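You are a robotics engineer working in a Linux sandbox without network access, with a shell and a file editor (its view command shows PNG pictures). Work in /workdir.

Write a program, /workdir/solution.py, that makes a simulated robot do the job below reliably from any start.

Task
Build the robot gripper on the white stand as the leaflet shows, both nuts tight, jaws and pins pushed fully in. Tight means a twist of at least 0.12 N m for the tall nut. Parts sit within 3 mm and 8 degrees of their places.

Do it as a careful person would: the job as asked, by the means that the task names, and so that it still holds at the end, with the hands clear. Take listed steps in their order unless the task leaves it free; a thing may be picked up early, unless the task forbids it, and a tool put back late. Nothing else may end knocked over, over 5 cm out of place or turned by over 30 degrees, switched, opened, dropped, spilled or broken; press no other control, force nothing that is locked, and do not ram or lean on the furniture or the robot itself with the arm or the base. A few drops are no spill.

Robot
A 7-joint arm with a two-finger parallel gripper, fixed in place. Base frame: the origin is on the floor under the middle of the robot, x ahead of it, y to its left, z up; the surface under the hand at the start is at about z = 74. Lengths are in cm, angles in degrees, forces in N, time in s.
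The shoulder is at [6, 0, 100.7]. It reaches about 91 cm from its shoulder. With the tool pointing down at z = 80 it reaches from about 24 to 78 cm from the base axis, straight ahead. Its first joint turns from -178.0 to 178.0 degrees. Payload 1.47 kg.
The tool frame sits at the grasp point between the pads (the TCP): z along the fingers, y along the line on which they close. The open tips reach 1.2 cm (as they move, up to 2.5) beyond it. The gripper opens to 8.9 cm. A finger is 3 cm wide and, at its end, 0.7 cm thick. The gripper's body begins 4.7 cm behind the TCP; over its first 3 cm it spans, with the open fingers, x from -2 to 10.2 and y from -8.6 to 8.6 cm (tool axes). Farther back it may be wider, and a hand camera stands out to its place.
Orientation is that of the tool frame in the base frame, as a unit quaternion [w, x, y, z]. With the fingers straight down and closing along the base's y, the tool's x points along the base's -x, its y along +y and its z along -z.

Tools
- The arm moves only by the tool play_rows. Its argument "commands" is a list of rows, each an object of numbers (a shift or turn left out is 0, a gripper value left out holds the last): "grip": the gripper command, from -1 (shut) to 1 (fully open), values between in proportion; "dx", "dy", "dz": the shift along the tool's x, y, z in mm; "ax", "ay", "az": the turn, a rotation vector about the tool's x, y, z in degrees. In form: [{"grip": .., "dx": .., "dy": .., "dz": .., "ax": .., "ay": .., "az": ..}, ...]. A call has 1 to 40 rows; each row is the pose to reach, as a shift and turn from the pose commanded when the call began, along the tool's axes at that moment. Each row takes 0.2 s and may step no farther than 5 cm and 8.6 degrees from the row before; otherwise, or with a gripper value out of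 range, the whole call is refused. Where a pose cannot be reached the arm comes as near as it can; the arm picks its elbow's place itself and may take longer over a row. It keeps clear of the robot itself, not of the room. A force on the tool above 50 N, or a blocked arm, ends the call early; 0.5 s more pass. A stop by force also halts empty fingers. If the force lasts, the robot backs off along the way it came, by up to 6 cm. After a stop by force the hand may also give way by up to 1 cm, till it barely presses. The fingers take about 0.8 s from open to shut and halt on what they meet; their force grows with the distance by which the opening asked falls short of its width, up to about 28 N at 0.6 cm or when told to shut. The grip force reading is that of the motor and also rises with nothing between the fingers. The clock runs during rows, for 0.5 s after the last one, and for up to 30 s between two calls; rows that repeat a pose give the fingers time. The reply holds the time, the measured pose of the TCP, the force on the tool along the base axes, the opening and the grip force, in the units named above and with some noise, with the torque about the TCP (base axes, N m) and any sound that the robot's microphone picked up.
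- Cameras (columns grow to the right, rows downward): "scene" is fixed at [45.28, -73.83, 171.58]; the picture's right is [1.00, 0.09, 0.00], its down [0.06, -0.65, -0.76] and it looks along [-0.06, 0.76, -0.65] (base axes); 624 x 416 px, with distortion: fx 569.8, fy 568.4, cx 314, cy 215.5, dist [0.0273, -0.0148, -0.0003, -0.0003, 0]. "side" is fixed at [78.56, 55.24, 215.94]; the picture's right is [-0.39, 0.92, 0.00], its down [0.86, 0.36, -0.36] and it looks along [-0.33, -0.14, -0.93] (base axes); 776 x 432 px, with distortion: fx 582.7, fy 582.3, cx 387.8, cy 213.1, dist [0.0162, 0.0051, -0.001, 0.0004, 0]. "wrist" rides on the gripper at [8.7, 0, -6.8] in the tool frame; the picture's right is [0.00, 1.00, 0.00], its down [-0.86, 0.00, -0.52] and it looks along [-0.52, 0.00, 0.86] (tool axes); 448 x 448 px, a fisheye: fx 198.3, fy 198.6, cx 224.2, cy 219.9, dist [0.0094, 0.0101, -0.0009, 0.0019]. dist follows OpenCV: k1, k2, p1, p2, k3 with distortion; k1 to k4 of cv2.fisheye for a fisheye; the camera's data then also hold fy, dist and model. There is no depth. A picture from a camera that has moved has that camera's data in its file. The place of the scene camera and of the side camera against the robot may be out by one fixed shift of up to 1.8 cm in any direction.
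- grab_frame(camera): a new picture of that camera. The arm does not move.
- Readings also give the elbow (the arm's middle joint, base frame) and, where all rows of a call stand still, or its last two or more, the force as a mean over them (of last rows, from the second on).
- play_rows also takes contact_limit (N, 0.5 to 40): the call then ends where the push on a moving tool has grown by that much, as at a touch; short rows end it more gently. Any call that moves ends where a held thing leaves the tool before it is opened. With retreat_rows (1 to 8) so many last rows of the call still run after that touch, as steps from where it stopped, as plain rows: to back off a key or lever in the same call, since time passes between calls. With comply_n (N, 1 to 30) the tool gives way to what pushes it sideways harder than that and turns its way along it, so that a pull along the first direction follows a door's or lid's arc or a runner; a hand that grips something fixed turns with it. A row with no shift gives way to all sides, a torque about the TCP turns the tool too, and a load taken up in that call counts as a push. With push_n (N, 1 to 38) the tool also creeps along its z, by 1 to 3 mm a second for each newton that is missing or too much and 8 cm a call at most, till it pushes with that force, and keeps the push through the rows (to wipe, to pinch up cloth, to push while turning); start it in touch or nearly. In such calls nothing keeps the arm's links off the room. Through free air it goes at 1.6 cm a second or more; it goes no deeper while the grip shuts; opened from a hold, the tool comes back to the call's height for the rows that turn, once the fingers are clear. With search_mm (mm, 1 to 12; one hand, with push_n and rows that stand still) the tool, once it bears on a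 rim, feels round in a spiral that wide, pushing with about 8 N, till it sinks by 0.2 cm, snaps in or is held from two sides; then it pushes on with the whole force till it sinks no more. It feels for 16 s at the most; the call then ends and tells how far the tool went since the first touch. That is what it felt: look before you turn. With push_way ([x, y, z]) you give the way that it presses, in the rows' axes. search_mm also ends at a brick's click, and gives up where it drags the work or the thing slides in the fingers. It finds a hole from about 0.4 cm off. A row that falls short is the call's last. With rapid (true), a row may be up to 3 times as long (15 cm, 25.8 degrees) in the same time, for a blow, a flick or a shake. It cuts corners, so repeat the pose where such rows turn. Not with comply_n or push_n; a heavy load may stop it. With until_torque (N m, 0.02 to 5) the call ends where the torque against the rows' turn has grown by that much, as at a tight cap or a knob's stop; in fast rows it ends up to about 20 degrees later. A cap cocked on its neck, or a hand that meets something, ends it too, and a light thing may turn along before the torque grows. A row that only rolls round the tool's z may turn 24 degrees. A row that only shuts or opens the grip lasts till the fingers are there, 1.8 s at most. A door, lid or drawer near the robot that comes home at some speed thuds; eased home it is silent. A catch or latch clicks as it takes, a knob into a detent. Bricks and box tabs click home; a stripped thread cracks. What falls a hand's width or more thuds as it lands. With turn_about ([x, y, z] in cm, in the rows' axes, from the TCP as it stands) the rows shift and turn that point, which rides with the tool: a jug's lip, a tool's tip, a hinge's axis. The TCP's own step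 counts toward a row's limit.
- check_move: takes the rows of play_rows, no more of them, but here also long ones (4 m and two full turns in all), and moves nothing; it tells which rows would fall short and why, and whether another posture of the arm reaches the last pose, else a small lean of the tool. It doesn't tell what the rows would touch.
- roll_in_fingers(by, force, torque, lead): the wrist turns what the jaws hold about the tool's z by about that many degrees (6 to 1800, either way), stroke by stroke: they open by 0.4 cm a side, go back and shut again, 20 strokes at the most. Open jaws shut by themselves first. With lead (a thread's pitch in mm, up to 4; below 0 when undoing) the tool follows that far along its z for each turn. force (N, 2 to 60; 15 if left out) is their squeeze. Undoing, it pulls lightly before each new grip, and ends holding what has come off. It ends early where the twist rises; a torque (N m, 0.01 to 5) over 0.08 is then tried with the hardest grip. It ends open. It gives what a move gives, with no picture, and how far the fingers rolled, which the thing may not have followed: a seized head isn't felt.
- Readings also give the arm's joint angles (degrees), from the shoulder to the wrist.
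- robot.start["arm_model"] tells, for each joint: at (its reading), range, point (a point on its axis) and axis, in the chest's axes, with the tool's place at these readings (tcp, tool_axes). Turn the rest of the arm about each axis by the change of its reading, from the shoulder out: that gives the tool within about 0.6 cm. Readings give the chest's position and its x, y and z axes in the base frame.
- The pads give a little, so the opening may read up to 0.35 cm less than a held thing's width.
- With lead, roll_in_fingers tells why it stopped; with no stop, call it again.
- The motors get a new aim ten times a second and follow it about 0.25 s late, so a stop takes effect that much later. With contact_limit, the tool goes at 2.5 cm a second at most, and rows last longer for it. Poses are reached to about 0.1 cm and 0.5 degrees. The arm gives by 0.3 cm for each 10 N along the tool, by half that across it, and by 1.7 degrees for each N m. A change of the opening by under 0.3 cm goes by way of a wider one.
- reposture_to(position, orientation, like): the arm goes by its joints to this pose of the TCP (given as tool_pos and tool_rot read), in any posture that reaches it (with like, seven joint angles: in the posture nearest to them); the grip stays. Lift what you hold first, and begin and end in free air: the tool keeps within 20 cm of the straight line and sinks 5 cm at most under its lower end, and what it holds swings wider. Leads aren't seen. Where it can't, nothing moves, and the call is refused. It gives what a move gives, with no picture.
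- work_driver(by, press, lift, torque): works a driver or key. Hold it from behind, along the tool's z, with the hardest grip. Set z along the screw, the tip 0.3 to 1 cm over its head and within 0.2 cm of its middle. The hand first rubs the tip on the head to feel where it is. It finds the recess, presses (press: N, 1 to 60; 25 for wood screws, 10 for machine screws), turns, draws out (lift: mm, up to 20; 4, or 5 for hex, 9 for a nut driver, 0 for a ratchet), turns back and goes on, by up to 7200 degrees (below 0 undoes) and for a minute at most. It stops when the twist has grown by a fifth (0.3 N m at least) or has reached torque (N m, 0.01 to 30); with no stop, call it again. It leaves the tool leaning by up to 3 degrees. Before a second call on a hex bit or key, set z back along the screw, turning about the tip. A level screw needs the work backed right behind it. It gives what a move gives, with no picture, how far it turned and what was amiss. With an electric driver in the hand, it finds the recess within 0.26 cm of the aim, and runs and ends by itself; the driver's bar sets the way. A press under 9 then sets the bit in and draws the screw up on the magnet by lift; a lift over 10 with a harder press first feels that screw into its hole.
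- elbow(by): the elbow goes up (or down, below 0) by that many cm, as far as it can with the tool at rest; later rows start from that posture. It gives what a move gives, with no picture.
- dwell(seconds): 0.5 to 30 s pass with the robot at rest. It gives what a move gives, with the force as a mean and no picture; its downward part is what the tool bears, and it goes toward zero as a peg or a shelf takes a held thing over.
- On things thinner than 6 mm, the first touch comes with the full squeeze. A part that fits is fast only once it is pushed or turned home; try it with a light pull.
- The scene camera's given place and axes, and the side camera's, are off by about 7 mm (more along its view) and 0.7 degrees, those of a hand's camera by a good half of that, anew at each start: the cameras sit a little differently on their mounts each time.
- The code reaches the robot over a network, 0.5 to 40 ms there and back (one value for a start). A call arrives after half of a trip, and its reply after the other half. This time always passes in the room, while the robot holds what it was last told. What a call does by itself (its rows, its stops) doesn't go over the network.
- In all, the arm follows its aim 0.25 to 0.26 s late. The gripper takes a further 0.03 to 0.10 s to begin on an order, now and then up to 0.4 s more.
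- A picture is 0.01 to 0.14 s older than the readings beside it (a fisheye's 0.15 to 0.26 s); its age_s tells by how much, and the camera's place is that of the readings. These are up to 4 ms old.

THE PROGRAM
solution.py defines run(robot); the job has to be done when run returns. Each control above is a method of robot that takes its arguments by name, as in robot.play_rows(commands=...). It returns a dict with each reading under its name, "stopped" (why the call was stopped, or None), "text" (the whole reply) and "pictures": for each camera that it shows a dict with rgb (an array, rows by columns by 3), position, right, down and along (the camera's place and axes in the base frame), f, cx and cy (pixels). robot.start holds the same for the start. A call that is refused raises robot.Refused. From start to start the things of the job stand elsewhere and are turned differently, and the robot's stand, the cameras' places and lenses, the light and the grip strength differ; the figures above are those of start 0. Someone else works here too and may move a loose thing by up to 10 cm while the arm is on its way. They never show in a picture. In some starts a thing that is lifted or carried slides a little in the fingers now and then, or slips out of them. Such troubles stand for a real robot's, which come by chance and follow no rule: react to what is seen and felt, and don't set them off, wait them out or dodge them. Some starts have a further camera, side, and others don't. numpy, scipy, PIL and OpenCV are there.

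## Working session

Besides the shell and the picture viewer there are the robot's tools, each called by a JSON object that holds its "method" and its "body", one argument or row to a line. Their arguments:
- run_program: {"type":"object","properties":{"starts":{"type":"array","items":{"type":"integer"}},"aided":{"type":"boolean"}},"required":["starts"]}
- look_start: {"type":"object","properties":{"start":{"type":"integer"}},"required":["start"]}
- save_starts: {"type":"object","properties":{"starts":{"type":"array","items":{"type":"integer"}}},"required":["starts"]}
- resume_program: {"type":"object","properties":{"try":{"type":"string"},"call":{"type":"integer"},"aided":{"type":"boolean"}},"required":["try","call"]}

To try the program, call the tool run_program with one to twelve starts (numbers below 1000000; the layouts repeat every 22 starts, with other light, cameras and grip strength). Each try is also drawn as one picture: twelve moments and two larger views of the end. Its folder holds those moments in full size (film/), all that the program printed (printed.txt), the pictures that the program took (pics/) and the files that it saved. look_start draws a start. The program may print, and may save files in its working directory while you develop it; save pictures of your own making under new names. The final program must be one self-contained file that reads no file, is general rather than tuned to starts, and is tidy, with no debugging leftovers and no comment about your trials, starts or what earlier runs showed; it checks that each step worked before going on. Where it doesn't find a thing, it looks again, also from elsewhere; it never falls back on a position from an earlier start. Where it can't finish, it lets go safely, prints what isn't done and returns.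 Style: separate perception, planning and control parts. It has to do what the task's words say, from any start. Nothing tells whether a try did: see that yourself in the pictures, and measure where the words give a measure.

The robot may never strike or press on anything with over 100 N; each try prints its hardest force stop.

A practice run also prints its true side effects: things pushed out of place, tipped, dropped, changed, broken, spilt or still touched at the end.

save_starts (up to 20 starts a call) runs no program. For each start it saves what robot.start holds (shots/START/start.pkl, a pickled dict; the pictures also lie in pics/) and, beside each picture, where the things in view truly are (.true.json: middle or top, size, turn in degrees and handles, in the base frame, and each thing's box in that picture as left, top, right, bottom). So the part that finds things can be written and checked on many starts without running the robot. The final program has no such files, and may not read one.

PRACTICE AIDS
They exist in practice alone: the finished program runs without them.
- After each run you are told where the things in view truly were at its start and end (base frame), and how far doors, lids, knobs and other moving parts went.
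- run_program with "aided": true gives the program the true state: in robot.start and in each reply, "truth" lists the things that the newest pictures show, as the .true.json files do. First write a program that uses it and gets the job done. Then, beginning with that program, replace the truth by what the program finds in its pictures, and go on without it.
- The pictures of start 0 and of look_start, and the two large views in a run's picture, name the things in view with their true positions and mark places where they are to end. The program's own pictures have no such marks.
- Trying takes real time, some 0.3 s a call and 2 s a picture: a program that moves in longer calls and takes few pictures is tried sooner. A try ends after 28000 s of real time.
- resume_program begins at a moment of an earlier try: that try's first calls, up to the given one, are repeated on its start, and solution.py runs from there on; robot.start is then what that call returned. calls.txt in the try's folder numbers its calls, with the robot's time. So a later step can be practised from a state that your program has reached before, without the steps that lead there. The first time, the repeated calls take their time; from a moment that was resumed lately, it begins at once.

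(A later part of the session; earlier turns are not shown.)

{"method": "run_program", "body": {
  "starts": [2002,2003,2004,2005,2006,2007,2008,2009,2010,2011,2012]
}}

```text
start 2002: the program ran to its end; ended at 1981 s after 1130 calls; force stops 0; side effects: none; picture: runs/022_start2002/film.png
truly, at the start (base frame, cm): adapter plate middle [32.5, 56.6, 75.3], turned 112.0 degrees; flat gasket middle [19.1, 54.6, 75.6], turned -39.0 degrees; gripper housing middle [15.1, 74.1, 76.6], turned 88.0 degrees; return spring middle [24.6, 42.8, 75.4], turned -150.0 degrees; gripper piston middle [20.4, 32.4, 75.7], turned 149.0 degrees; piston sensor middle [11.7, 41.2, 76.2], turned 0.0 degrees; jaw guide middle [64.3, 3.7, 75.0], turned -140.0 degrees; base jaw middle [70.1, 23.8, 76.0], turned -48.0 degrees; gripper finger middle [42.4, 48.5, 77.1], turned 48.0 degrees; locking pin middle [46.5, 16.6, 75.5], turned -64.0 degrees; finger pad middle [46.9, 37.7, 75.4], turned 59.0 degrees; base jaw middle [18.7, 39.2, 76.5], turned -167.0 degrees; gripper finger middle [31.6, 25.5, 75.0], turned 46.0 degrees; locking pin middle [55.3, 24.8, 75.5], turned 69.0 degrees; finger pad middle [59.6, 37.9, 75.0], turned -66.0 degrees; tall nut middle [52.7, -1.7, 75.3], turned 3.0 degrees
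truly, at the end (base frame, cm): adapter plate middle [34.7, 38.9, 77.5], turned 135.0 degrees; flat gasket middle [34.7, 38.9, 78.2], turned -45.0 degrees; gripper housing middle [35.4, 38.2, 80.1], turned -45.0 degrees; return spring middle [34.7, 39.0, 79.7], turned 91.0 degrees; gripper piston middle [34.6, 39.0, 82.2], turned 146.0 degrees; piston sensor middle [35.3, 34.5, 80.9], turned 56.0 degrees; jaw guide middle [34.7, 38.9, 82.9], turned -46.0 degrees; base jaw middle [33.0, 40.6, 84.6], turned 136.0 degrees; gripper finger middle [36.3, 37.4, 88.0], turned -46.0 degrees; locking pin middle [32.6, 40.2, 85.7], turned -46.0 degrees; finger pad middle [35.8, 37.8, 90.4], turned -46.0 degrees; base jaw middle [36.2, 37.4, 84.6], turned 134.0 degrees; gripper finger middle [33.0, 40.6, 88.0], turned 136.0 degrees; locking pin middle [35.8, 36.9, 85.7], turned -45.0 degrees; finger pad middle [33.4, 40.3, 90.4], turned 136.0 degrees; tall nut middle [36.8, 41.0, 83.9], turned 47.0 degrees
gasket: the gasket has been moved
gasket: the gasket is not where it was seen
spring: the part has slipped out of the fingers
left finger: the part has slid too far in the fingers
right pad: the part has slipped out of the fingers
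The gripper is built.

start 2003: the program ran to its end; ended at 1594 s after 901 calls; force stops 0; side effects: none; picture: runs/022_start2003/film.png
truly, at the start (base frame, cm): adapter plate middle [50.0, 12.9, 75.5], turned -122.0 degrees; flat gasket middle [49.4, 27.6, 75.8], turned -95.0 degrees; gripper housing middle [33.5, 28.3, 76.0], turned 21.0 degrees; return spring middle [37.4, 14.0, 75.4], turned 61.0 degrees; gripper piston middle [30.9, 8.7, 75.7], turned -50.0 degrees; piston sensor middle [66.9, 35.9, 76.2], turned -94.0 degrees; jaw guide middle [43.1, -45.9, 75.0], turned -105.0 degrees; base jaw middle [59.4, -7.7, 76.0], turned 72.0 degrees; gripper finger middle [65.2, -31.9, 77.1], turned 1.0 degrees; locking pin middle [37.9, -20.7, 75.5], turned -150.0 degrees; finger pad middle [33.3, 3.4, 75.0], turned -76.0 degrees; base jaw middle [48.4, -28.2, 76.8], turned 73.0 degrees; gripper finger middle [53.2, -20.1, 77.9], turned 23.0 degrees; locking pin middle [61.9, 3.2, 74.7], turned 171.0 degrees; finger pad middle [61.7, -21.8, 75.0], turned 141.0 degrees; tall nut middle [55.0, 3.6, 75.3], turned -34.0 degrees
truly, at the end (base frame, cm): adapter plate middle [47.1, 3.0, 77.5], turned -90.0 degrees; flat gasket middle [47.1, 3.0, 78.2], turned -90.0 degrees; gripper housing middle [47.0, 1.9, 80.1], turned -90.0 degrees; return spring middle [47.1, 3.0, 79.7], turned 16.0 degrees; gripper piston middle [47.0, 3.0, 82.2], turned -66.0 degrees; piston sensor middle [44.4, -0.6, 80.9], turned 148.0 degrees; jaw guide middle [47.0, 3.0, 82.9], turned 90.0 degrees; base jaw middle [47.1, 0.7, 84.6], turned 89.0 degrees; gripper finger middle [47.1, 5.4, 88.0], turned 89.0 degrees; locking pin middle [46.5, 5.4, 85.7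], turned -90.0 degrees; finger pad middle [47.1, 1.3, 90.4], turned -91.0 degrees; base jaw middle [47.1, 5.4, 84.6], turned -91.0 degrees; gripper finger middle [47.1, 0.7, 88.0], turned -91.0 degrees; locking pin middle [46.4, 0.7, 85.7], turned -91.0 degrees; finger pad middle [47.1, 4.8, 90.4], turned 89.0 degrees; tall nut middle [44.0, 3.0, 83.9], turned -60.0 degrees
piston: the part does not sit in its place
The gripper is built.

start 2004: the program ran to its end; ended at 1884 s after 1093 calls; force stops 0; side effects: none; picture: runs/022_start2004/film.png
truly, at the start (base frame, cm): adapter plate middle [11.5, 44.5, 75.1], turned -50.0 degrees; flat gasket middle [21.9, 56.8, 75.6], turned -38.0 degrees; gripper housing middle [8.1, 54.0, 76.6], turned 52.0 degrees; return spring middle [4.4, 65.9, 74.8], turned -156.0 degrees; gripper piston middle [42.1, 47.3, 75.7], turned 161.0 degrees; piston sensor middle [17.6, 36.1, 76.2], turned 79.0 degrees; jaw guide middle [54.5, 21.0, 75.8], turned -36.0 degrees; base jaw middle [32.0, 22.7, 76.0], turned 159.0 degrees; gripper finger middle [33.1, 20.7, 76.7], turned 135.0 degrees; locking pin middle [58.3, -0.8, 75.0], turned 17.0 degrees; finger pad middle [66.4, 3.2, 75.0], turned 25.0 degrees; base jaw middle [61.8, 34.7, 76.0], turned -141.0 degrees; gripper finger middle [30.6, 28.2, 77.1], turned 22.0 degrees; locking pin middle [75.5, 17.2, 74.7], turned -50.0 degrees; finger pad middle [48.8, 10.1, 75.8], turned -159.0 degrees; tall nut middle [40.1, 6.5, 75.3], turned -11.0 degrees
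truly, at the end (base frame, cm): adapter plate middle [38.2, 35.4, 77.5], turned -45.0 degrees; flat gasket middle [38.2, 35.4, 78.2], turned -45.0 degrees; gripper housing middle [39.0, 34.6, 80.1], turned -45.0 degrees; return spring middle [38.3, 35.4, 79.7], turned 155.0 degrees; gripper piston middle [38.2, 35.4, 82.3], turned 116.0 degrees; piston sensor middle [38.9, 30.9, 80.9], turned -44.0 degrees; jaw guide middle [38.2, 35.4, 82.9], turned 135.0 degrees; base jaw middle [39.8, 33.8, 84.6], turned -46.0 degrees; gripper finger middle [36.6, 37.2, 88.0], turned 134.0 degrees; locking pin middle [39.4, 33.4, 85.7], turned -44.0 degrees; finger pad middle [37.0, 36.7, 90.4], turned 134.0 degrees; base jaw middle [36.6, 37.1, 84.6], turned 134.0 degrees; gripper finger middle [39.9, 33.8, 88.0], turned -46.0 degrees; locking pin middle [36.1, 36.7, 85.7], turned 139.0 degrees; finger pad middle [39.5, 34.2, 90.4], turned -46.0 degrees; tall nut middle [40.3, 37.5, 83.9], turned 8.0 degrees
right pin: the pin has been moved
right pin: the pin is not where it was seen
left pin: the pin is not where it was seen
left pin: the pin is not where it was seen
The gripper is built.

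start 2005: the program ran to its end; ended at 2099 s after 1198 calls; force stops 0; side effects: none; picture: runs/022_start2005/film.png
truly, at the start (base frame, cm): adapter plate middle [50.9, 38.7, 74.5], turned 144.0 degrees; flat gasket middle [29.6, 51.1, 75.6], turned -45.0 degrees; gripper housing middle [11.1, 48.3, 76.6], turned 105.0 degrees; return spring middle [47.2, 27.6, 75.5], turned -75.0 degrees; gripper piston middle [30.2, 74.9, 75.7], turned 69.0 degrees; piston sensor middle [30.2, 61.1, 76.2], turned 5.0 degrees; jaw guide middle [32.4, 24.3, 75.0], turned -16.0 degrees; base jaw middle [24.0, 44.2, 76.8], turned 85.0 degrees; gripper finger middle [63.0, -11.5, 77.1], turned 53.0 degrees; locking pin middle [73.8, 3.5, 74.7], turned -86.0 degrees; finger pad middle [52.8, 8.3, 75.8], turned 166.0 degrees; base jaw middle [69.4, 24.7, 76.0], turned -157.0 degrees; gripper finger middle [39.6, 17.2, 77.1], turned 35.0 degrees; locking pin middle [63.7, 17.5, 75.5], turned -43.0 degrees; finger pad middle [49.1, 2.8, 75.5], turned 84.0 degrees; tall nut middle [53.0, 22.8, 76.1], turned -131.0 degrees
truly, at the end (base frame, cm): adapter plate middle [41.7, 31.9, 77.5], turned 135.0 degrees; flat gasket middle [41.7, 31.8, 78.2], turned 135.0 degrees; gripper housing middle [42.5, 31.1, 80.1], turned -46.0 degrees; return spring middle [41.7, 31.9, 79.7], turned -11.0 degrees; gripper piston middle [41.8, 31.8, 82.2], turned -57.0 degrees; piston sensor middle [42.3, 27.4, 80.9], turned 67.0 degrees; jaw guide middle [41.8, 31.8, 82.9], turned -45.0 degrees; base jaw middle [43.5, 30.0, 84.6], turned -46.0 degrees; gripper finger middle [40.2, 33.5, 88.0], turned 134.0 degrees; locking pin middle [53.1, 19.0, 76.8], turned -105.0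 degrees; finger pad middle [52.8, 8.3, 75.8], turned 166.0 degrees; base jaw middle [40.1, 33.5, 84.6], turned 134.0 degrees; gripper finger middle [43.5, 30.0, 88.0], turned -46.0 degrees; locking pin middle [42.9, 29.5, 85.7], turned 138.0 degrees; finger pad middle [49.1, 2.8, 75.5], turned 84.0 degrees; tall nut middle [39.6, 29.7, 83.9], turned -126.0 degrees
left pin: the pin is not where it was seen
left pin: the pin is nowhere to be seen
left pin: the pin is nowhere to be seen
left pin: the pin is nowhere to be seen
left pin: the pin is nowhere to be seen
left pin: the pin is nowhere to be seen
left pin: the pin is nowhere to be seen
left pin: the pin is nowhere to be seen
left pin: the pin is nowhere to be seen
left pin: the pin is nowhere to be seen
left pin: the pin is nowhere to be seen
left pin: the pin is nowhere to be seen
left pin: the pin is nowhere to be seen
Not done: left pin, right pad, left pad, tightening the front nut, tightening the back nut

start 2006: the program ran to its end; ended at 1851 s after 1011 calls; force stops 0; side effects: none; picture: runs/022_start2006/film.png
truly, at the start (base frame, cm): adapter plate middle [29.0, 36.9, 75.0], turned 47.0 degrees; flat gasket middle [26.3, 58.3, 75.8], turned -39.0 degrees; gripper housing middle [18.0, 63.1, 76.6], turned 138.0 degrees; return spring middle [33.4, 68.0, 74.8], turned -53.0 degrees; gripper piston middle [26.8, 48.1, 76.5], turned 29.0 degrees; piston sensor middle [47.3, 50.9, 76.2], turned -4.0 degrees; jaw guide middle [77.9, 27.9, 75.0], turned 54.0 degrees; base jaw middle [32.3, 29.9, 76.0], turned -122.0 degrees; gripper finger middle [46.0, 11.1, 77.1], turned 172.0 degrees; locking pin middle [34.8, 43.7, 74.7], turned -68.0 degrees; finger pad middle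 [59.6, 1.5, 75.8], turned 51.0 degrees; base jaw middle [45.1, 26.5, 76.8], turned 156.0 degrees; gripper finger middle [51.8, 4.3, 77.1], turned 105.0 degrees; locking pin middle [56.6, 22.7, 75.5], turned -85.0 degrees; finger pad middle [73.4, 13.0, 75.4], turned 78.0 degrees; tall nut middle [62.6, 12.6, 76.1], turned 159.0 degrees
truly, at the end (base frame, cm): adapter plate middle [41.7, 39.0, 77.5], turned 135.0 degrees; flat gasket middle [41.7, 38.9, 78.2], turned -45.0 degrees; gripper housing middle [42.5, 38.1, 80.1], turned -45.0 degrees; return spring middle [41.9, 38.9, 79.7], turned -28.0 degrees; gripper piston middle [41.7, 38.9, 82.3], turned 11.0 degrees; piston sensor middle [42.4, 34.4, 80.9], turned 78.0 degrees; jaw guide middle [41.8, 38.9, 82.9], turned -45.0 degrees; base jaw middle [40.1, 40.6, 84.6], turned 135.0 degrees; gripper finger middle [43.4, 37.4, 88.0], turned -45.0 degrees; locking pin middle [39.7, 40.2, 85.7], turned -49.0 degrees; finger pad middle [40.6, 40.2, 90.4], turned 135.0 degrees; base jaw middle [43.4, 37.4, 84.6], turned -45.0 degrees; gripper finger middle [40.1, 40.6, 88.0], turned 135.0 degrees; locking pin middle [42.9, 36.9, 85.7], turned -45.0 degrees; finger pad middle [43.0, 37.8, 90.4], turned -45.0 degrees; tall nut middle [39.6, 36.8, 83.9], turned 172.0 degrees
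left finger: the part has slid too far in the fingers
left pin: the pin is not where it was seen
The gripper is built.

start 2007: the program ran to its end; ended at 1689 s after 960 calls; force stops 0; side effects: none; picture: runs/022_start2007/film.png
truly, at the start (base frame, cm): adapter plate middle [37.3, 16.5, 74.5], turned 29.0 degrees; flat gasket middle [30.7, 48.4, 75.8], turned -45.0 degrees; gripper housing middle [16.9, 50.3, 76.6], turned -7.0 degrees; return spring middle [50.3, 19.5, 75.4], turned -44.0 degrees; gripper piston middle [35.8, 44.0, 76.5], turned 163.0 degrees; piston sensor middle [58.1, 36.0, 76.2], turned -44.0 degrees; jaw guide middle [66.0, 22.2, 75.7], turned 157.0 degrees; base jaw middle [32.8, 28.2, 76.4], turned -45.0 degrees; gripper finger middle [52.5, 38.9, 77.1], turned 154.0 degrees; locking pin middle [70.4, -1.5, 75.5], turned -21.0 degrees; finger pad middle [58.7, 31.1, 75.0], turned 10.0 degrees; base jaw middle [59.9, 13.8, 76.8], turned -173.0 degrees; gripper finger middle [84.3, 4.3, 75.0], turned 69.0 degrees; locking pin middle [66.6, -12.5, 74.7], turned -129.0 degrees; finger pad middle [83.0, -2.4, 75.0], turned 100.0 degrees; tall nut middle [58.9, -10.6, 75.3], turned 163.0 degrees
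truly, at the end (base frame, cm): adapter plate middle [45.3, 28.3, 77.5], turned 135.0 degrees; flat gasket middle [45.2, 28.3, 78.2], turned -45.0 degrees; gripper housing middle [46.0, 27.5, 80.1], turned -45.0 degrees; return spring middle [45.2, 28.3, 79.7], turned 35.0 degrees; gripper piston middle [45.2, 28.3, 82.2], turned 146.0 degrees; piston sensor middle [45.9, 23.8, 80.9], turned -78.0 degrees; jaw guide middle [45.3, 28.3, 82.9], turned 135.0 degrees; base jaw middle [46.9, 26.7, 84.6], turned -46.0 degrees; gripper finger middle [46.9, 26.7, 88.0], turned -46.0 degrees; locking pin middle [46.5, 26.3, 85.7], turned -45.0 degrees; finger pad middle [46.5, 27.1, 90.4], turned -46.0 degrees; base jaw middle [43.6, 30.0, 84.6], turned 134.0 degrees; gripper finger middle [43.6, 30.0, 88.0], turned 135.0 degrees; locking pin middle [43.2, 29.5, 85.7], turned -46.0 degrees; finger pad middle [44.1, 29.6, 90.4], turned 135.0 degrees; tall nut middle [47.4, 30.4, 83.9], turned -178.0 degrees
The gripper is built.

start 2008: the program ran to its end; ended at 1834 s after 1054 calls; force stops 0; side effects: none; picture: runs/022_start2008/film.png
truly, at the start (base frame, cm): adapter plate middle [57.9, -3.0, 75.3], turned -39.0 degrees; flat gasket middle [61.0, 7.5, 75.8], turned -90.0 degrees; gripper housing middle [57.2, 16.0, 76.6], turned -119.0 degrees; return spring middle [43.0, 15.4, 74.8], turned 165.0 degrees; gripper piston middle [71.8, 15.9, 75.7], turned 121.0 degrees; piston sensor middle [42.7, -21.7, 76.2], turned 11.0 degrees; jaw guide middle [61.0, -35.5, 75.8], turned -90.0 degrees; base jaw middle [66.6, -17.1, 76.0], turned 127.0 degrees; gripper finger middle [48.1, -34.4, 77.9], turned -15.0 degrees; locking pin middle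 [41.4, -30.7, 74.7], turned -177.0 degrees; finger pad middle [40.1, -48.1, 75.0], turned 172.0 degrees; base jaw middle [41.3, -63.2, 76.0], turned 8.0 degrees; gripper finger middle [58.6, -47.5, 77.9], turned -151.0 degrees; locking pin middle [46.3, -59.9, 74.7], turned 2.0 degrees; finger pad middle [54.3, -41.4, 75.8], turned 7.0 degrees; tall nut middle [53.7, -12.8, 76.3], turned -7.0 degrees
truly, at the end (base frame, cm): adapter plate middle [57.0, -17.0, 77.5], turned -90.0 degrees; flat gasket middle [57.0, -17.0, 78.2], turned -90.0 degrees; gripper housing middle [57.0, -18.1, 80.1], turned -90.0 degrees; return spring middle [57.1, -17.1, 79.7], turned 112.0 degrees; gripper piston middle [57.0, -17.0, 82.2], turned 101.0 degrees; piston sensor middle [54.4, -20.7, 80.9], turned -49.0 degrees; jaw guide middle [57.0, -17.0, 82.9], turned -90.0 degrees; base jaw middle [57.0, -19.3, 84.6], turned 88.0 degrees; gripper finger middle [57.0, -19.3, 88.0], turned -92.0 degrees; locking pin middle [56.4, -19.3, 85.7], turned -88.0 degrees; finger pad middle [57.1, -15.2, 90.4], turned 90.0 degrees; base jaw middle [57.1, -14.7, 84.6], turned 90.0 degrees; gripper finger middle [57.1, -14.6, 88.0], turned 90.0 degrees; locking pin middle [56.5, -14.6, 85.7], turned -92.0 degrees; finger pad middle [57.0, -18.7, 90.4], turned -92.0 degrees; tall nut middle [54.0, -17.0, 83.9], turned 13.0 degrees
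back nut: there is no free way for the arm
back nut: there is no free way for the arm
The gripper is built.

start 2009: the program ran to its end; ended at 1766 s after 983 calls; force stops 0; side effects: none; picture: runs/022_start2009/film.png
truly, at the start (base frame, cm): adapter plate middle [30.0, 55.9, 75.3], turned -142.0 degrees; flat gasket middle [23.7, 62.6, 75.8], turned -45.0 degrees; gripper housing middle [20.8, 71.3, 76.6], turned 49.0 degrees; return spring middle [12.9, 64.5, 75.6], turned 102.0 degrees; gripper piston middle [7.6, 52.3, 75.7], turned -73.0 degrees; piston sensor middle [43.6, 48.3, 74.7], turned -71.0 degrees; jaw guide middle [48.8, 44.8, 75.6], turned 43.0 degrees; base jaw middle [48.7, 29.2, 76.8], turned 180.0 degrees; gripper finger middle [25.5, 32.4, 77.1], turned -86.0 degrees; locking pin middle [35.9, 33.5, 74.7], turned 52.0 degrees; finger pad middle [70.1, 43.2, 75.0], turned 159.0 degrees; base jaw middle [60.9, 20.5, 76.8], turned -173.0 degrees; gripper finger middle [61.5, 1.9, 77.1], turned 124.0 degrees; locking pin middle [67.7, 29.7, 76.0], turned 175.0 degrees; finger pad middle [73.2, 8.7, 75.0], turned -41.0 degrees; tall nut middle [64.6, 5.5, 75.3], turned -176.0 degrees
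truly, at the end (base frame, cm): adapter plate middle [38.2, 42.5, 77.5], turned 135.0 degrees; flat gasket middle [38.2, 42.5, 78.2], turned -45.0 degrees; gripper housing middle [39.0, 41.7, 80.1], turned -45.0 degrees; return spring middle [38.2, 42.5, 79.7], turned 77.0 degrees; gripper piston middle [38.2, 42.5, 82.2], turned -102.0 degrees; piston sensor middle [38.8, 38.0, 80.9], turned -5.0 degrees; jaw guide middle [38.2, 42.4, 82.9], turned -45.0 degrees; base jaw middle [39.8, 40.8, 84.6], turned -46.0 degrees; gripper finger middle [39.8, 40.8, 88.0], turned -46.0 degrees; locking pin middle [39.4, 40.4, 85.7], turned 135.0 degrees; finger pad middle [39.4, 41.2, 90.4], turned -46.0 degrees; base jaw middle [36.6, 44.1, 84.6], turned -45.0 degrees; gripper finger middle [36.6, 44.1, 88.0], turned 135.0 degrees; locking pin middle [36.1, 43.7, 85.7], turned 134.0 degrees; finger pad middle [37.0, 43.7, 90.4], turned 135.0 degrees; tall nut middle [40.3, 44.6, 83.9], turned -151.0 degrees
The gripper is built.

start 2010: the program ran to its end; ended at 1720 s after 960 calls; force stops 0; side effects: none; picture: runs/022_start2010/film.png
truly, at the start (base frame, cm): adapter plate middle [28.2, 33.4, 75.0], turned 74.0 degrees; flat gasket middle [37.6, 47.5, 75.8], turned -27.0 degrees; gripper housing middle [20.1, 50.9, 76.6], turned -127.0 degrees; return spring middle [40.3, 38.3, 75.6], turned 163.0 degrees; gripper piston middle [38.0, 21.8, 75.7], turned 3.0 degrees; piston sensor middle [38.1, 33.7, 77.0], turned -50.0 degrees; jaw guide middle [79.8, -2.1, 75.6], turned 79.0 degrees; base jaw middle [50.7, 10.8, 76.8], turned -70.0 degrees; gripper finger middle [63.0, 31.9, 77.1], turned -149.0 degrees; locking pin middle [51.4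, 3.3, 74.7], turned -13.0 degrees; finger pad middle [44.8, 16.7, 75.0], turned 108.0 degrees; base jaw middle [62.6, 16.2, 76.8], turned 92.0 degrees; gripper finger middle [59.8, 25.3, 75.8], turned -168.0 degrees; locking pin middle [57.5, 39.5, 74.7], turned -76.0 degrees; finger pad middle [77.5, 9.1, 75.8], turned 83.0 degrees; tall nut middle [57.6, -2.5, 75.3], turned 76.0 degrees
truly, at the end (base frame, cm): adapter plate middle [52.3, 28.3, 77.5], turned 135.0 degrees; flat gasket middle [52.4, 28.3, 78.2], turned -45.0 degrees; gripper housing middle [53.1, 27.5, 80.1], turned -45.0 degrees; return spring middle [52.4, 28.1, 79.7], turned 147.0 degrees; gripper piston middle [52.3, 28.3, 82.2], turned -4.0 degrees; piston sensor middle [52.9, 23.8, 80.9], turned -143.0 degrees; jaw guide middle [52.4, 28.3, 82.9], turned -45.0 degrees; base jaw middle [50.7, 30.0, 84.6], turned 135.0 degrees; gripper finger middle [54.0, 26.7, 88.0], turned -46.0 degrees; locking pin middle [50.3, 29.6, 85.7], turned -46.0 degrees; finger pad middle [53.5, 27.1, 90.4], turned -47.0 degrees; base jaw middle [53.9, 26.7, 84.6], turned -46.0 degrees; gripper finger middle [50.7, 30.1, 88.0], turned 135.0 degrees; locking pin middle [53.5, 26.2, 85.7], turned -46.0 degrees; finger pad middle [51.1, 29.6, 90.4], turned 135.0 degrees; tall nut middle [54.4, 30.4, 83.9], turned 82.0 degrees
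The gripper is built.

start 2011: the program ran to its end; ended at 1737 s after 982 calls; force stops 0; side effects: none; picture: runs/022_start2011/film.png
truly, at the start (base frame, cm): adapter plate middle [40.0, 29.2, 75.1], turned -44.0 degrees; flat gasket middle [37.3, 48.6, 75.8], turned -44.0 degrees; gripper housing middle [32.1, 59.5, 76.6], turned -102.0 degrees; return spring middle [26.9, 48.1, 75.6], turned 93.0 degrees; gripper piston middle [62.8, 31.3, 75.7], turned -154.0 degrees; piston sensor middle [43.2, 23.6, 76.2], turned -115.0 degrees; jaw guide middle [48.1, 17.1, 75.5], turned -140.0 degrees; base jaw middle [50.2, 7.1, 76.0], turned -64.0 degrees; gripper finger middle [81.2, -6.9, 77.1], turned 175.0 degrees; locking pin middle [70.6, 8.6, 75.5], turned -131.0 degrees; finger pad middle [56.6, 0.3, 75.0], turned -61.0 degrees; base jaw middle [61.0, 20.9, 76.8], turned 11.0 degrees; gripper finger middle [65.8, -8.8, 77.1], turned 73.0 degrees; locking pin middle [69.7, -13.7, 74.7], turned 103.0 degrees; finger pad middle [72.0, 24.8, 75.4], turned -30.0 degrees; tall nut middle [78.4, -1.1, 76.1], turned -137.0 degrees
truly, at the end (base frame, cm): adapter plate middle [52.4, 28.3, 77.5], turned -45.0 degrees; flat gasket middle [52.3, 28.3, 78.2], turned -45.0 degrees; gripper housing middle [53.1, 27.6, 80.1], turned -46.0 degrees; gripper piston middle [52.3, 28.4, 82.2], turned -147.0 degrees; piston sensor middle [53.0, 23.9, 80.9], turned 157.0 degrees; jaw guide middle [52.3, 28.3, 82.9], turned 135.0 degrees; base jaw middle [50.7, 30.0, 84.6], turned -45.0 degrees; gripper finger middle [50.7, 30.0, 88.0], turned 135.0 degrees; locking pin middle [53.5, 26.3, 85.7], turned -45.0 degrees; finger pad middle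 [51.1, 29.6, 90.4], turned 135.0 degrees; base jaw middle [53.9, 26.7, 84.6], turned -46.0 degrees; gripper finger middle [53.9, 26.7, 88.0], turned -46.0 degrees; locking pin middle [50.2, 29.6, 85.7], turned -48.0 degrees; finger pad middle [53.6, 27.1, 90.4], turned -46.0 degrees; tall nut middle [54.4, 30.4, 83.9], turned -95.0 degrees; tall nut middle [50.2, 26.2, 83.9], turned -153.0 degrees
left finger: the fingers met something on their way to the part
The gripper is built.

start 2012: the program ran to its end; ended at 2073 s after 1206 calls; force stops 0; side effects: none; picture: runs/022_start2012/film.png
truly, at the start (base frame, cm): adapter plate middle [48.4, 13.5, 75.3], turned -90.0 degrees; flat gasket middle [49.2, 20.9, 75.8], turned -90.0 degrees; gripper housing middle [37.0, 31.6, 76.6], turned 12.0 degrees; return spring middle [40.9, 7.6, 75.3], turned 5.0 degrees; gripper piston middle [56.8, 31.0, 76.5], turned 18.0 degrees; piston sensor middle [29.5, -4.2, 76.2], turned 132.0 degrees; jaw guide middle [37.6, -6.5, 75.5], turned 141.0 degrees; base jaw middle [34.8, 3.4, 76.0], turned 149.0 degrees; gripper finger middle [27.7, -38.1, 75.1], turned -135.0 degrees; locking pin middle [46.6, 5.4, 74.7], turned -60.0 degrees; finger pad middle [30.6, -24.1, 75.0], turned 63.0 degrees; base jaw middle [47.1, -50.5, 76.0], turned -52.0 degrees; gripper finger middle [50.2, -26.5, 77.9], turned 50.0 degrees; locking pin middle [60.3, -8.0, 74.7], turned -148.0 degrees; finger pad middle [40.7, -30.6, 75.8], turned 110.0 degrees; tall nut middle [45.3, -25.3, 76.1], turned -146.0 degrees
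truly, at the end (base frame, cm): adapter plate middle [47.0, -2.0, 77.5], turned -90.0 degrees; flat gasket middle [47.0, -2.1, 78.2], turned 90.0 degrees; gripper housing middle [47.0, -3.1, 80.1], turned -90.0 degrees; return spring middle [47.1, -2.0, 79.7], turned 106.0 degrees; gripper piston middle [47.0, -2.1, 82.2], turned -12.0 degrees; piston sensor middle [44.4, -5.7, 80.9], turned 53.0 degrees; jaw guide middle [47.1, -2.0, 82.9], turned -90.0 degrees; base jaw middle [47.0, -4.6, 84.6], turned -91.0 degrees; gripper finger middle [47.1, 0.2, 88.0], turned 89.0 degrees; locking pin middle [53.5, 14.0, 76.8], turned -121.0 degrees; finger pad middle [30.6, -24.1, 75.0], turned 63.0 degrees; base jaw middle [47.1, 0.2, 84.6], turned -90.0 degrees; gripper finger middle [47.0, -4.6, 88.0], turned -91.0 degrees; locking pin middle [46.2, -4.6, 85.7], turned -91.0 degrees; finger pad middle [40.7, -30.6, 75.8], turned 110.0 degrees; tall nut middle [50.0, -2.0, 83.9], turned -136.0 degrees
left pin: the pin is not where it was seen
left pin: the pin is nowhere to be seen
left pin: the pin is nowhere to be seen
left pin: the place is out of the camera's reach
left pin: the pin is not where it was seen
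left pin: the pin is nowhere to be seen
left pin: the pin is nowhere to be seen
left pin: the pin is nowhere to be seen
left pin: the pin is nowhere to be seen
left pin: the place is out of the camera's reach
left pin: the pin is nowhere to be seen
left pin: the pin is nowhere to be seen
left pin: the place is out of the camera's reach
left pin: the pin is nowhere to be seen
Not done: left pin, right pad, left pad
```

```bash
cd /workdir; ls runs/022_start2005 runs/022_start2005/film; ls runs/022_start2005/pics | wc -l; ls runs/022_start2012/pics | wc -l; grep -n "roll_in\|until" runs/022_start2005/calls.txt | head -60 | cut -c1-200
```

```text
runs/022_start2005:
calls.txt
film
film.png
pics
printed.txt
solution.py

runs/022_start2005/film:
00_0s.png
01_53s.png
02_109s.png
03_176s.png
04_277s.png
05_430s.png
06_669s.png
07_987s.png
08_1221s.png
09_1506s.png
10_1762s.png
11_2099s.png
532
582
361:361 565.0 s roll_in_fingers
363:363 635.3 s roll_in_fingers
365:365 660.2 s roll_in_fingers
479:479 927.5 s roll_in_fingers
481:481 987.2 s roll_in_fingers
483:483 1021.3 s roll_in_fingers
```

View /workdir/runs/022_start2005/film.png

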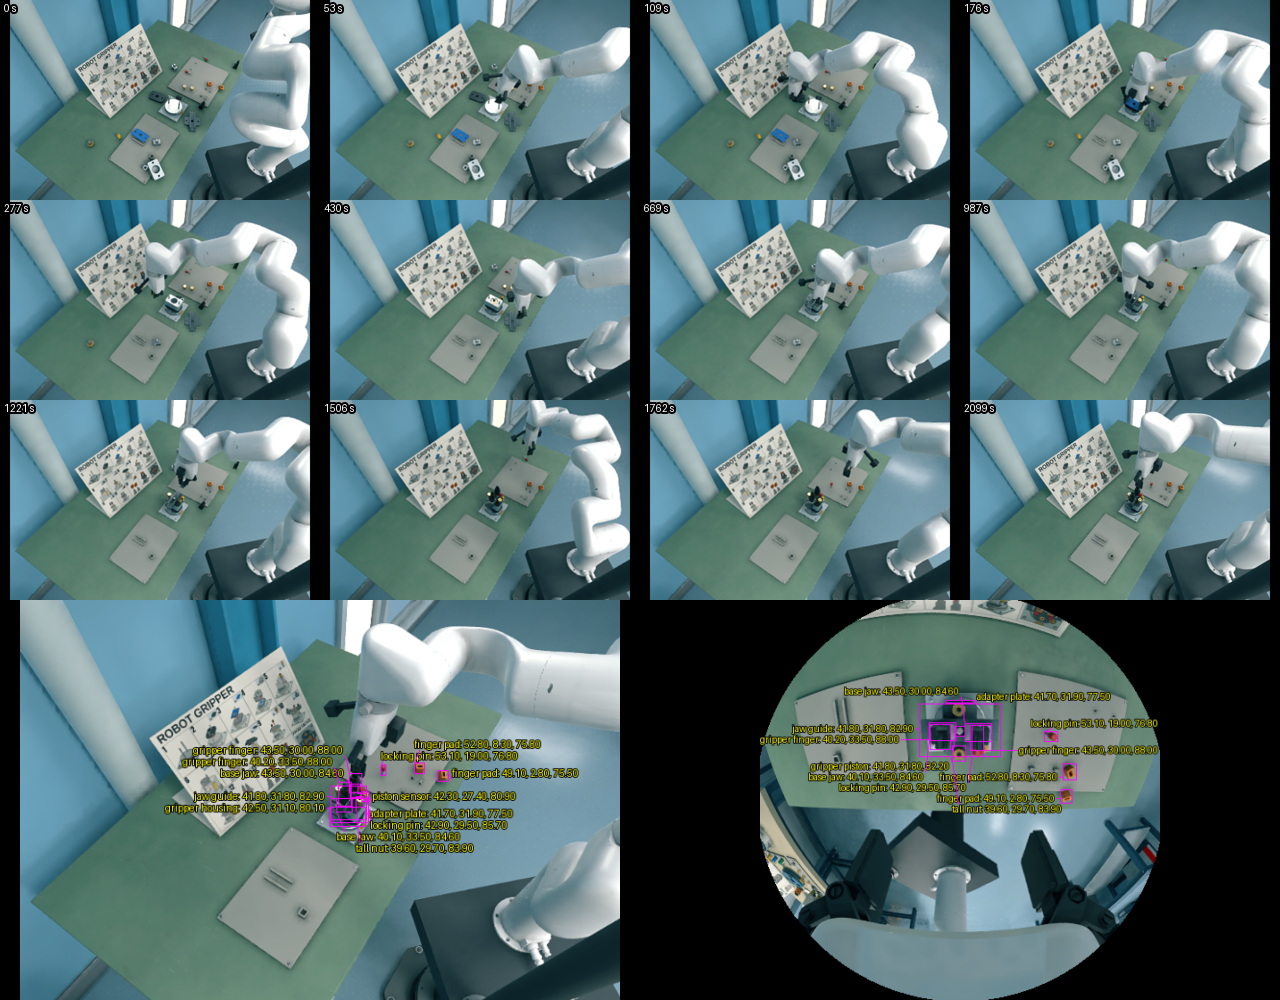

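```bash
cd /workdir && cat src/12_kinds.py src/42_eyes.py
```

```text
ROUND = 0


@dataclass(eq=False)
class Kind:
    """A kind of part."""
    name: str
    solid: Solid
    material: int      # the material that gives it away in a picture
    symmetry: int      # how many turns about its z look alike, or ROUND
    rests: tuple       # its directions that point up when it lies on a level surface, usual first
    count: int = 1
    reversible: bool = False      # whether it is the same upside down
    crispness: float = 1.0        # how plainly the solid's edges show on the real part
    steadiness: float = 0.0       # from what lean it safely falls back on its foot

    @cached_property
    def mark(self):
        """The middle of its telling material."""
        skin = self.solid.skin
        return skin[skin[:, 6] == self.material, :3].mean(0)

    def nearest_rest(self, up):
        """Of the directions that can point up, the nearest to a given one."""
        rests = self.rests
        if self.symmetry == ROUND:
            rests = [np.r_[unit(up[:2]) * np.hypot(*rest[:2]), rest[2]] for rest in rests]
        elif self.symmetry == 2:
            rests = [*rests, *(rest * (-1, -1, 1) for rest in rests)]
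        return max(rests, key=lambda rest: rest @ up)


KINDS = {kind.name: kind for kind in (
    Kind("gasket", GASKET, BLUE, 2, (Z,), reversible=True),
    Kind("pad", PAD, ORANGE, 1, (Z, X, -X, Y, -Y, -Z), 2),
    Kind("pin", PIN, RED, ROUND, (X, -Z), 2),
    Kind("sensor", SENSOR, YELLOW, ROUND, (Z, X, -Z)),
    Kind("piston", PISTON, BRASS, ROUND, (Z, unit(X - 0.4 * Z)), steadiness=37),
    Kind("nut", NUT, BRASS, ROUND, (Z, X, -Z), 2),
    Kind("housing", HOUSING, METAL, 1, (Z, X, Y, -Y, -Z), steadiness=15),
    Kind("guide", GUIDE, SLATE, 2, (Z, -Z)),
    Kind("adapter", ADAPTER, BLACK, 2, (Z,), reversible=True),
    Kind("finger", FINGER, BLACK, 1, (Z, X, Y, -Y, unit(-X - 0.325 * Z)), 2, steadiness=11),
    Kind("spring", SPRING, BLACK, ROUND, (Z, X), reversible=True, crispness=0.8, steadiness=30),
    Kind("jaw", JAW, METAL, 2, (Z, X, Y), 2, crispness=0.87, steadiness=15))}
STAND_KIND = Kind("stand", STAND, METAL, 1, (Z,))


@dataclass(eq=False)
class Part:
    kind: Kind
    pose: np.ndarray = None      # None while it is held or has not been found
    last_seen: np.ndarray = None
    doubts: int = 0              # how often it has shown unclearly since it was last taken
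    misses: tuple = ()           # the poses of the tool in which taking it has failed since then

    def lose(self):
        self.last_seen, self.pose = self.middle, None

    @property
    def middle(self):
        return apply(self.pose, self.kind.solid.middle)


GROUND_CELL = 0.1
GROUND_CORNER = np.array([-60.0, -21.0])


@cache
def ground_map(shrink):
    """Heights of the table and what is fixed to it, in the stand's frame, with everything
    narrowed (or, below 0, widened) by so many cells."""
    heights = np.full((580, 1200), TABLE_IN_STAND, np.float32)
    tops = [rings[-1] for solid in (*MATS, *FIXTURES, STAND) for _, rings in solid.rings]
    for top in tops:
        cells = np.round((top[:, :2] - GROUND_CORNER) / GROUND_CELL).astype(np.int32)
        cv2.fillPoly(heights, [cells], float(top[0, 2]))
    kernel = np.ones((2 * abs(shrink) + 1,) * 2, np.uint8)
    return (cv2.erode if shrink > 0 else cv2.dilate)(heights, kernel)


@dataclass
class Scene:
    """What is known about the table: the poses of the stand, the leaflet and the parts."""
    stand: np.ndarray
    leaflet: np.ndarray = None
    parts: list = field(default_factory=lambda: [
        Part(kind) for kind in KINDS.values() for _ in range(kind.count)])
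    fitted: dict = field(default_factory=dict)     # the parts on the stand, by their steps' titles
    reserved: dict = field(default_factory=dict)   # solid and pose for each seat that may be filled

    def loose(self):
        return [part for part in self.parts
                if part.pose is not None and part not in self.fitted.values()]

    def things(self, *without):
        """Pairs of solid and pose, the flat and far ones first."""
        things = [(solid, self.stand) for solid in MATS]
        if self.leaflet is not None:
            things.append((LEAFLET, self.leaflet))
        things += [(solid, self.stand) for solid in (*FIXTURES, STAND)]
        return things + [(part.kind.solid, part.pose) for part in self.parts
                         if part.pose is not None and part not in without]

    def cloud(self, *without):
        """Points all over the stand, the fixtures and the parts, and round the mats."""
        points = [apply(pose, solid.points) for solid, pose in self.things(*without)
                  if solid not in (*MATS, LEAFLET)]
        return np.vstack([*points, apply(self.stand, MAT_RIMS)]).astype(np.float32)

    def ground(self, points, shrink=0):
        """The height of the fixed surface under each point."""
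        return self._heights(ground_map(shrink), points)

    def skyline(self, *without):
        """A function that gives the height of the topmost surface, parts included, at points."""
        heights = cv2.morphologyEx(self._relief(self.cloud(*without)), cv2.MORPH_CLOSE, np.ones((5, 5)))
        return partial(self._heights, np.maximum(heights, ground_map(0)))

    def canopy(self, margin):
        """The same with the leaflet, and with everything widened by a margin."""
        heights = self._relief(np.vstack([self.cloud(), apply(self.leaflet, LEAFLET.points)]))
        kernel = np.ones((2 * round(margin / GROUND_CELL) + 1,) * 2)
        return partial(self._heights, cv2.dilate(np.maximum(heights, ground_map(0)), kernel))

    def _relief(self, points):
        heights = np.full_like(ground_map(0), TABLE_IN_STAND)
        cells = np.round(self._cells(points)).astype(int).T[::-1]
        np.maximum.at(heights.ravel(), np.ravel_multi_index(cells, heights.shape, "clip"),
                      points[:, 2] - self.stand[2, 3])
        return heights

    def _cells(self, points):
        local = (points[..., :2] - self.stand[:2, 3]) @ self.stand[:2, :2]
        return (local - GROUND_CORNER) / GROUND_CELL

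    def _heights(self, heights, points):
        return look_up(heights, self._cells(points), cv2.INTER_NEAREST) + self.stand[2, 3]
class Eyes:
    """Takes the hand's camera about and keeps the scene up to date."""

    def __init__(self, hand):
        self.hand, self.arm, self.kinematics, self.scene = hand, hand.arm, hand.kinematics, hand.scene
        self.ruled_out = {kind: [] for kind in KINDS.values()}      # places of false sightings

    def look_from(self, poses):
        views = []
        for pose in poses:
            try:
                self.hand.fly_to(pose, OPEN_GAP)
            except Mishap as mishap:
                note("noview", str(mishap))
                if self.arm.reading["stopped"]:
                    raise
                continue
            views.append(self.arm.picture())
        if len(views) < 2:
            raise Mishap("the place is out of the camera's reach")
        return views

    def look_at(self, point, **options):
        poses = viewpoints(self.kinematics, Obstacles(self.scene), point, **options)
        return self.look_from(poses[::-1] if self.arm.joints[6] > 0 else poses)

    def survey(self):
        """Measures the stand and the camera's mount, and finds the leaflet and the parts."""
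        scene = self.scene
        wide = self.look_from(survey_poses(self.kinematics, scene.stand))
        bench = refine(BENCH, find_stand_roughly(wide)[0], wide, (8, 6, 5, 4, 3, 3))
        scene.stand, self.arm.grey = levelled(bench), mat_grey(wide, bench)
        for view in wide:
            view.grey = self.arm.grey
        scene.leaflet = find_leaflet(wide, scene.stand)
        close = [view for slant in (12, 46)
                 for view in self.look_at(apply(scene.stand, 2 * Z), slant=slant, count=4, distance=19)]
        stand = refine(STAND, bench, close, (6, 5, 4, 4))
        (stand, *_), self.arm.camera_error = calibrate(
            [(STAND, stand), *((mat, bench) for mat in MATS)], wide + close, (6, 5, 4, 3, 3, 2, 2, 1.5, 1.5))
        scene.stand = shift(0, 0, 0.05) @ levelled(stand)
        scene.leaflet = find_leaflet(wide, scene.stand)
        fit = Finder(STAND_KIND, close, scene).evidence(stand)
        note("stand", fit.edges, fit.colour, fit.shown)
        if fit.edges < 0.25:
            raise Mishap("the stand does not show clearly")
        self.spot_missing(wide + close[4:])
        return True

    def spot_missing(self, views, parts=None):
        for part in parts or self.scene.parts:
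            if part.pose is None and (fit := spot(part.kind, views, self.scene, self.ruled_out[part.kind])):
                part.pose = fit.pose
                note("spot", part.kind.name, fit.edges, fit.colour, things=[(part.kind.name, fit.pose)])

    def seek(self, part):
        """Looks for a missing part round its last known place, and then all over the table."""
        if part.last_seen is not None:
            place, part.last_seen = np.r_[part.last_seen[:2], TABLE_Z + 1], None
            self.spot_missing(self.look_at(place, count=4, distance=25), [part])
        if part.pose is None:
            offset = shift(*CHANCE.uniform(-5, 5, 2), CHANCE.uniform(-3, 0))
            views = self.look_from(survey_poses(self.kinematics, self.scene.stand @ offset))
            note("resurvey", views=views)
            self.spot_missing(views)
            if part.pose is None:
                self.ruled_out[part.kind].clear()
                for other in self.scene.loose():
                    other.lose()
                self.spot_missing(views)
        if part.pose is None:
            raise Mishap(f"the {part.kind.name} is nowhere to be seen")

    def review(self, views, point, *trusted):
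        """Follows up the loose parts round a point that are no longer where they were. Returns
        whether there were any."""
        moved = []
        for part in self.scene.loose():
            if part not in trusted and np.linalg.norm((part.middle - point)[:2]) < 16:
                if chosen := best_views(views, part.middle, 2):
                    finder = Finder(part.kind, chosen, self.scene, part)
                    fit = finder.evidence(part.pose)
                    if fit.quality < 0.3: note("review", part.kind.name, fit.edges, fit.colour, fit.shown, things=[(part.kind.name, part.pose)])
                    if fit.shown > 0.6 and fit.quality < ABSENT_QUALITY:
                        moved.append(part)
        for part in moved:
            part.lose()
        if moved:
            self.spot_missing(views, moved)
        return bool(moved)

    def locate(self, part):
        """Measures a loose part's pose from near by. One that keeps showing unclearly, and is
        found nowhere else, is accepted in the end."""
        if part.pose is None:
            self.seek(part)
        kind, place = part.kind, apply(part.pose, part.kind.mark)
        try:
            views = self.look_at(part.middle, count=4 if part.doubts else 3)
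        except Mishap:
            self.rule_out(part)
            raise
        self.review(views, place, part)
        finder = Finder(kind, views, self.scene, part)
        fit = finder.search(place, 0.5, usual_lean(kind), [part.pose])
        if fit.edges < SURE_EDGES * kind.crispness and fit.colour > -0.5:
            note("unsure", part.kind.name, fit.edges, fit.colour, things=[(part.kind.name, fit.pose)])
            fit = finder.search(place, 1.3, 60, [fit.pose])
        note("locate", part.kind.name, fit.edges, fit.colour, *separation(fit.pose, part.pose), views=views, things=[(part.kind.name, fit.pose)])
        if fit.quality < LEAST_QUALITY or fit.edges < (LEAST_EDGES - 0.05 * part.doubts) * kind.crispness:
            part.doubts += fit.quality > LEAST_QUALITY
            self.rule_out(part)
            self.spot_missing(views, [part])
            raise Mishap(f"the {kind.name} is not where it was seen")
        part.pose = fit.pose
        self.ruled_out[kind].clear()

    def rule_out(self, part):
        """Takes a part's sighting for a false one, so that it is sought elsewhere."""
        self.ruled_out[part.kind].append(apply(part.pose, part.kind.mark))
        part.lose()

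    def confirm(self, part):
        """Makes sure with one more picture that a part still lies where it was measured."""
        view = self.arm.picture()
        fit = Finder(part.kind, [view], self.scene, part).evidence(part.pose)
        note("before", fit.edges, fit.colour, fit.shown, views=[view], things=[(part.kind.name, part.pose)])
        least = (0.33 - 0.06 * part.doubts) * part.kind.crispness
        if fit.shown > 0.5 and max(fit.edges, fit.quality) < least:
            part.doubts += fit.quality > ABSENT_QUALITY
            raise Mishap(f"the {part.kind.name} has been moved")

    def follow_held(self):
        """Looks whether the held part has slid in the fingers, and allows for that."""
        hand, view = self.hand, self.arm.picture()
        pose = slide_in_fingers(hand.held.kind, self.arm.measured @ hand.in_hand, view, self.scene)
        note("ready", self.arm.gap, views=[view], things=[(hand.held.kind.name, self.arm.measured @ hand.in_hand)])
        if pose is not None:
            note("slid", *separation(pose, self.arm.measured @ hand.in_hand), things=[(hand.held.kind.name, pose)])
            hand.in_hand = inverse(self.arm.measured) @ pose
        if hand.width - self.arm.gap > 0.4:
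            raise Mishap("the part has slid too far in the fingers")

    def inspect(self, step, part):
        """Finds a part at its seat or on its way there; if it is not there, it counts as missing."""
        scene, solid = self.scene, part.kind.solid
        middle = apply(step.seat_in(scene), solid.middle)
        views = self.look_at(middle, slant=step.slant)
        part.pose = None
        self.follow_fitted(views)
        finder, seat = Finder(part.kind, views, scene), step.seat_in(scene)
        guess = max(finder.fits(step.poses_on_way(scene)), key=lambda fit: fit.score).pose
        fit = max((finder.evidence(refine(solid, pose, views, hidden_by=finder.others))
                   for pose in (seat, guess)), key=lambda fit: fit.score)
        part.pose = fit.pose
        note("check", fit.edges, fit.colour, fit.shown, np.array(step.misfit(part, scene)), views=views, things=[(step.kind, fit.pose)])
        if presence(part.kind, fit) < ABSENT_QUALITY or fit.edges < ABSENT_EDGES:
            part.lose()
        self.review(views, middle, part)

    def follow_fitted(self, views):
        """Measures anew the fitted parts that can slide, and those on which others are to sit."""
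        scene = self.scene
        needed = {step.support for step in STEPS if step.title not in scene.fitted}
        for step in STEPS:
            part = scene.fitted.get(step.title)
            if part and step.tail:
                self._follow_slide(step, views)
            elif part and step.title in needed and not step.support:
                pose = refine(part.kind.solid, part.pose, views, (2, 2, 1.5), LEVEL_ONLY, scene.things(part))
                note("support", step.title, (inverse(part.pose) @ pose)[:3, 3], rotation_vector(inverse(part.pose) @ pose)[2], things=[(step.kind, pose)])
                part.pose = pose

    def _follow_slide(self, step, views):
        """Finds how far out a jaw or a pin stands, and moves what rides on it along."""
        scene = self.scene
        stack = [scene.fitted[title] for title in step.stack(scene)]
        inward = step.misfit(stack[0], scene)[0] - np.arange(-0.25, 2.0, 0.05)
        moves = shift(inward[:, None] * step.way_in(scene))
        merits = -0.03 * np.abs(inward)
        for part in stack:
            fits = Finder(part.kind, views, scene, *stack).fits(moves @ part.pose)
            merits += np.array([presence(part.kind, fit) for fit in fits]) / len(stack)
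        step.slide(scene, inward[merits.argmax()])
        note("slide", step.title, step.misfit(stack[0], scene)[0], merits.max(), things=[(step.kind, stack[0].pose)])

    def audit(self):
        """A last look at the gripper. Steps whose parts are not in place count as not done."""
        scene = self.scene
        views = self.look_at(scene.fitted["jaw guide"].middle + 3 * Z, slant=45, count=4, distance=18)
        self.follow_fitted(views)
        for step in STEPS:
            part = scene.fitted.get(step.title)
            if part and step.kind in ("pin", "pad"):
                fit = Finder(part.kind, views, scene, part).evidence(part.pose)
                note("audit", step.title, fit.edges, fit.colour, fit.shown, np.array(step.misfit(part, scene)), views=views[:4 * (step is STEPS[-1])], things=[(step.kind, part.pose)])
                if fit.quality < ABSENT_QUALITY:
                    for title in step.stack(scene):
                        scene.fitted.pop(title).lose()
        return True
```

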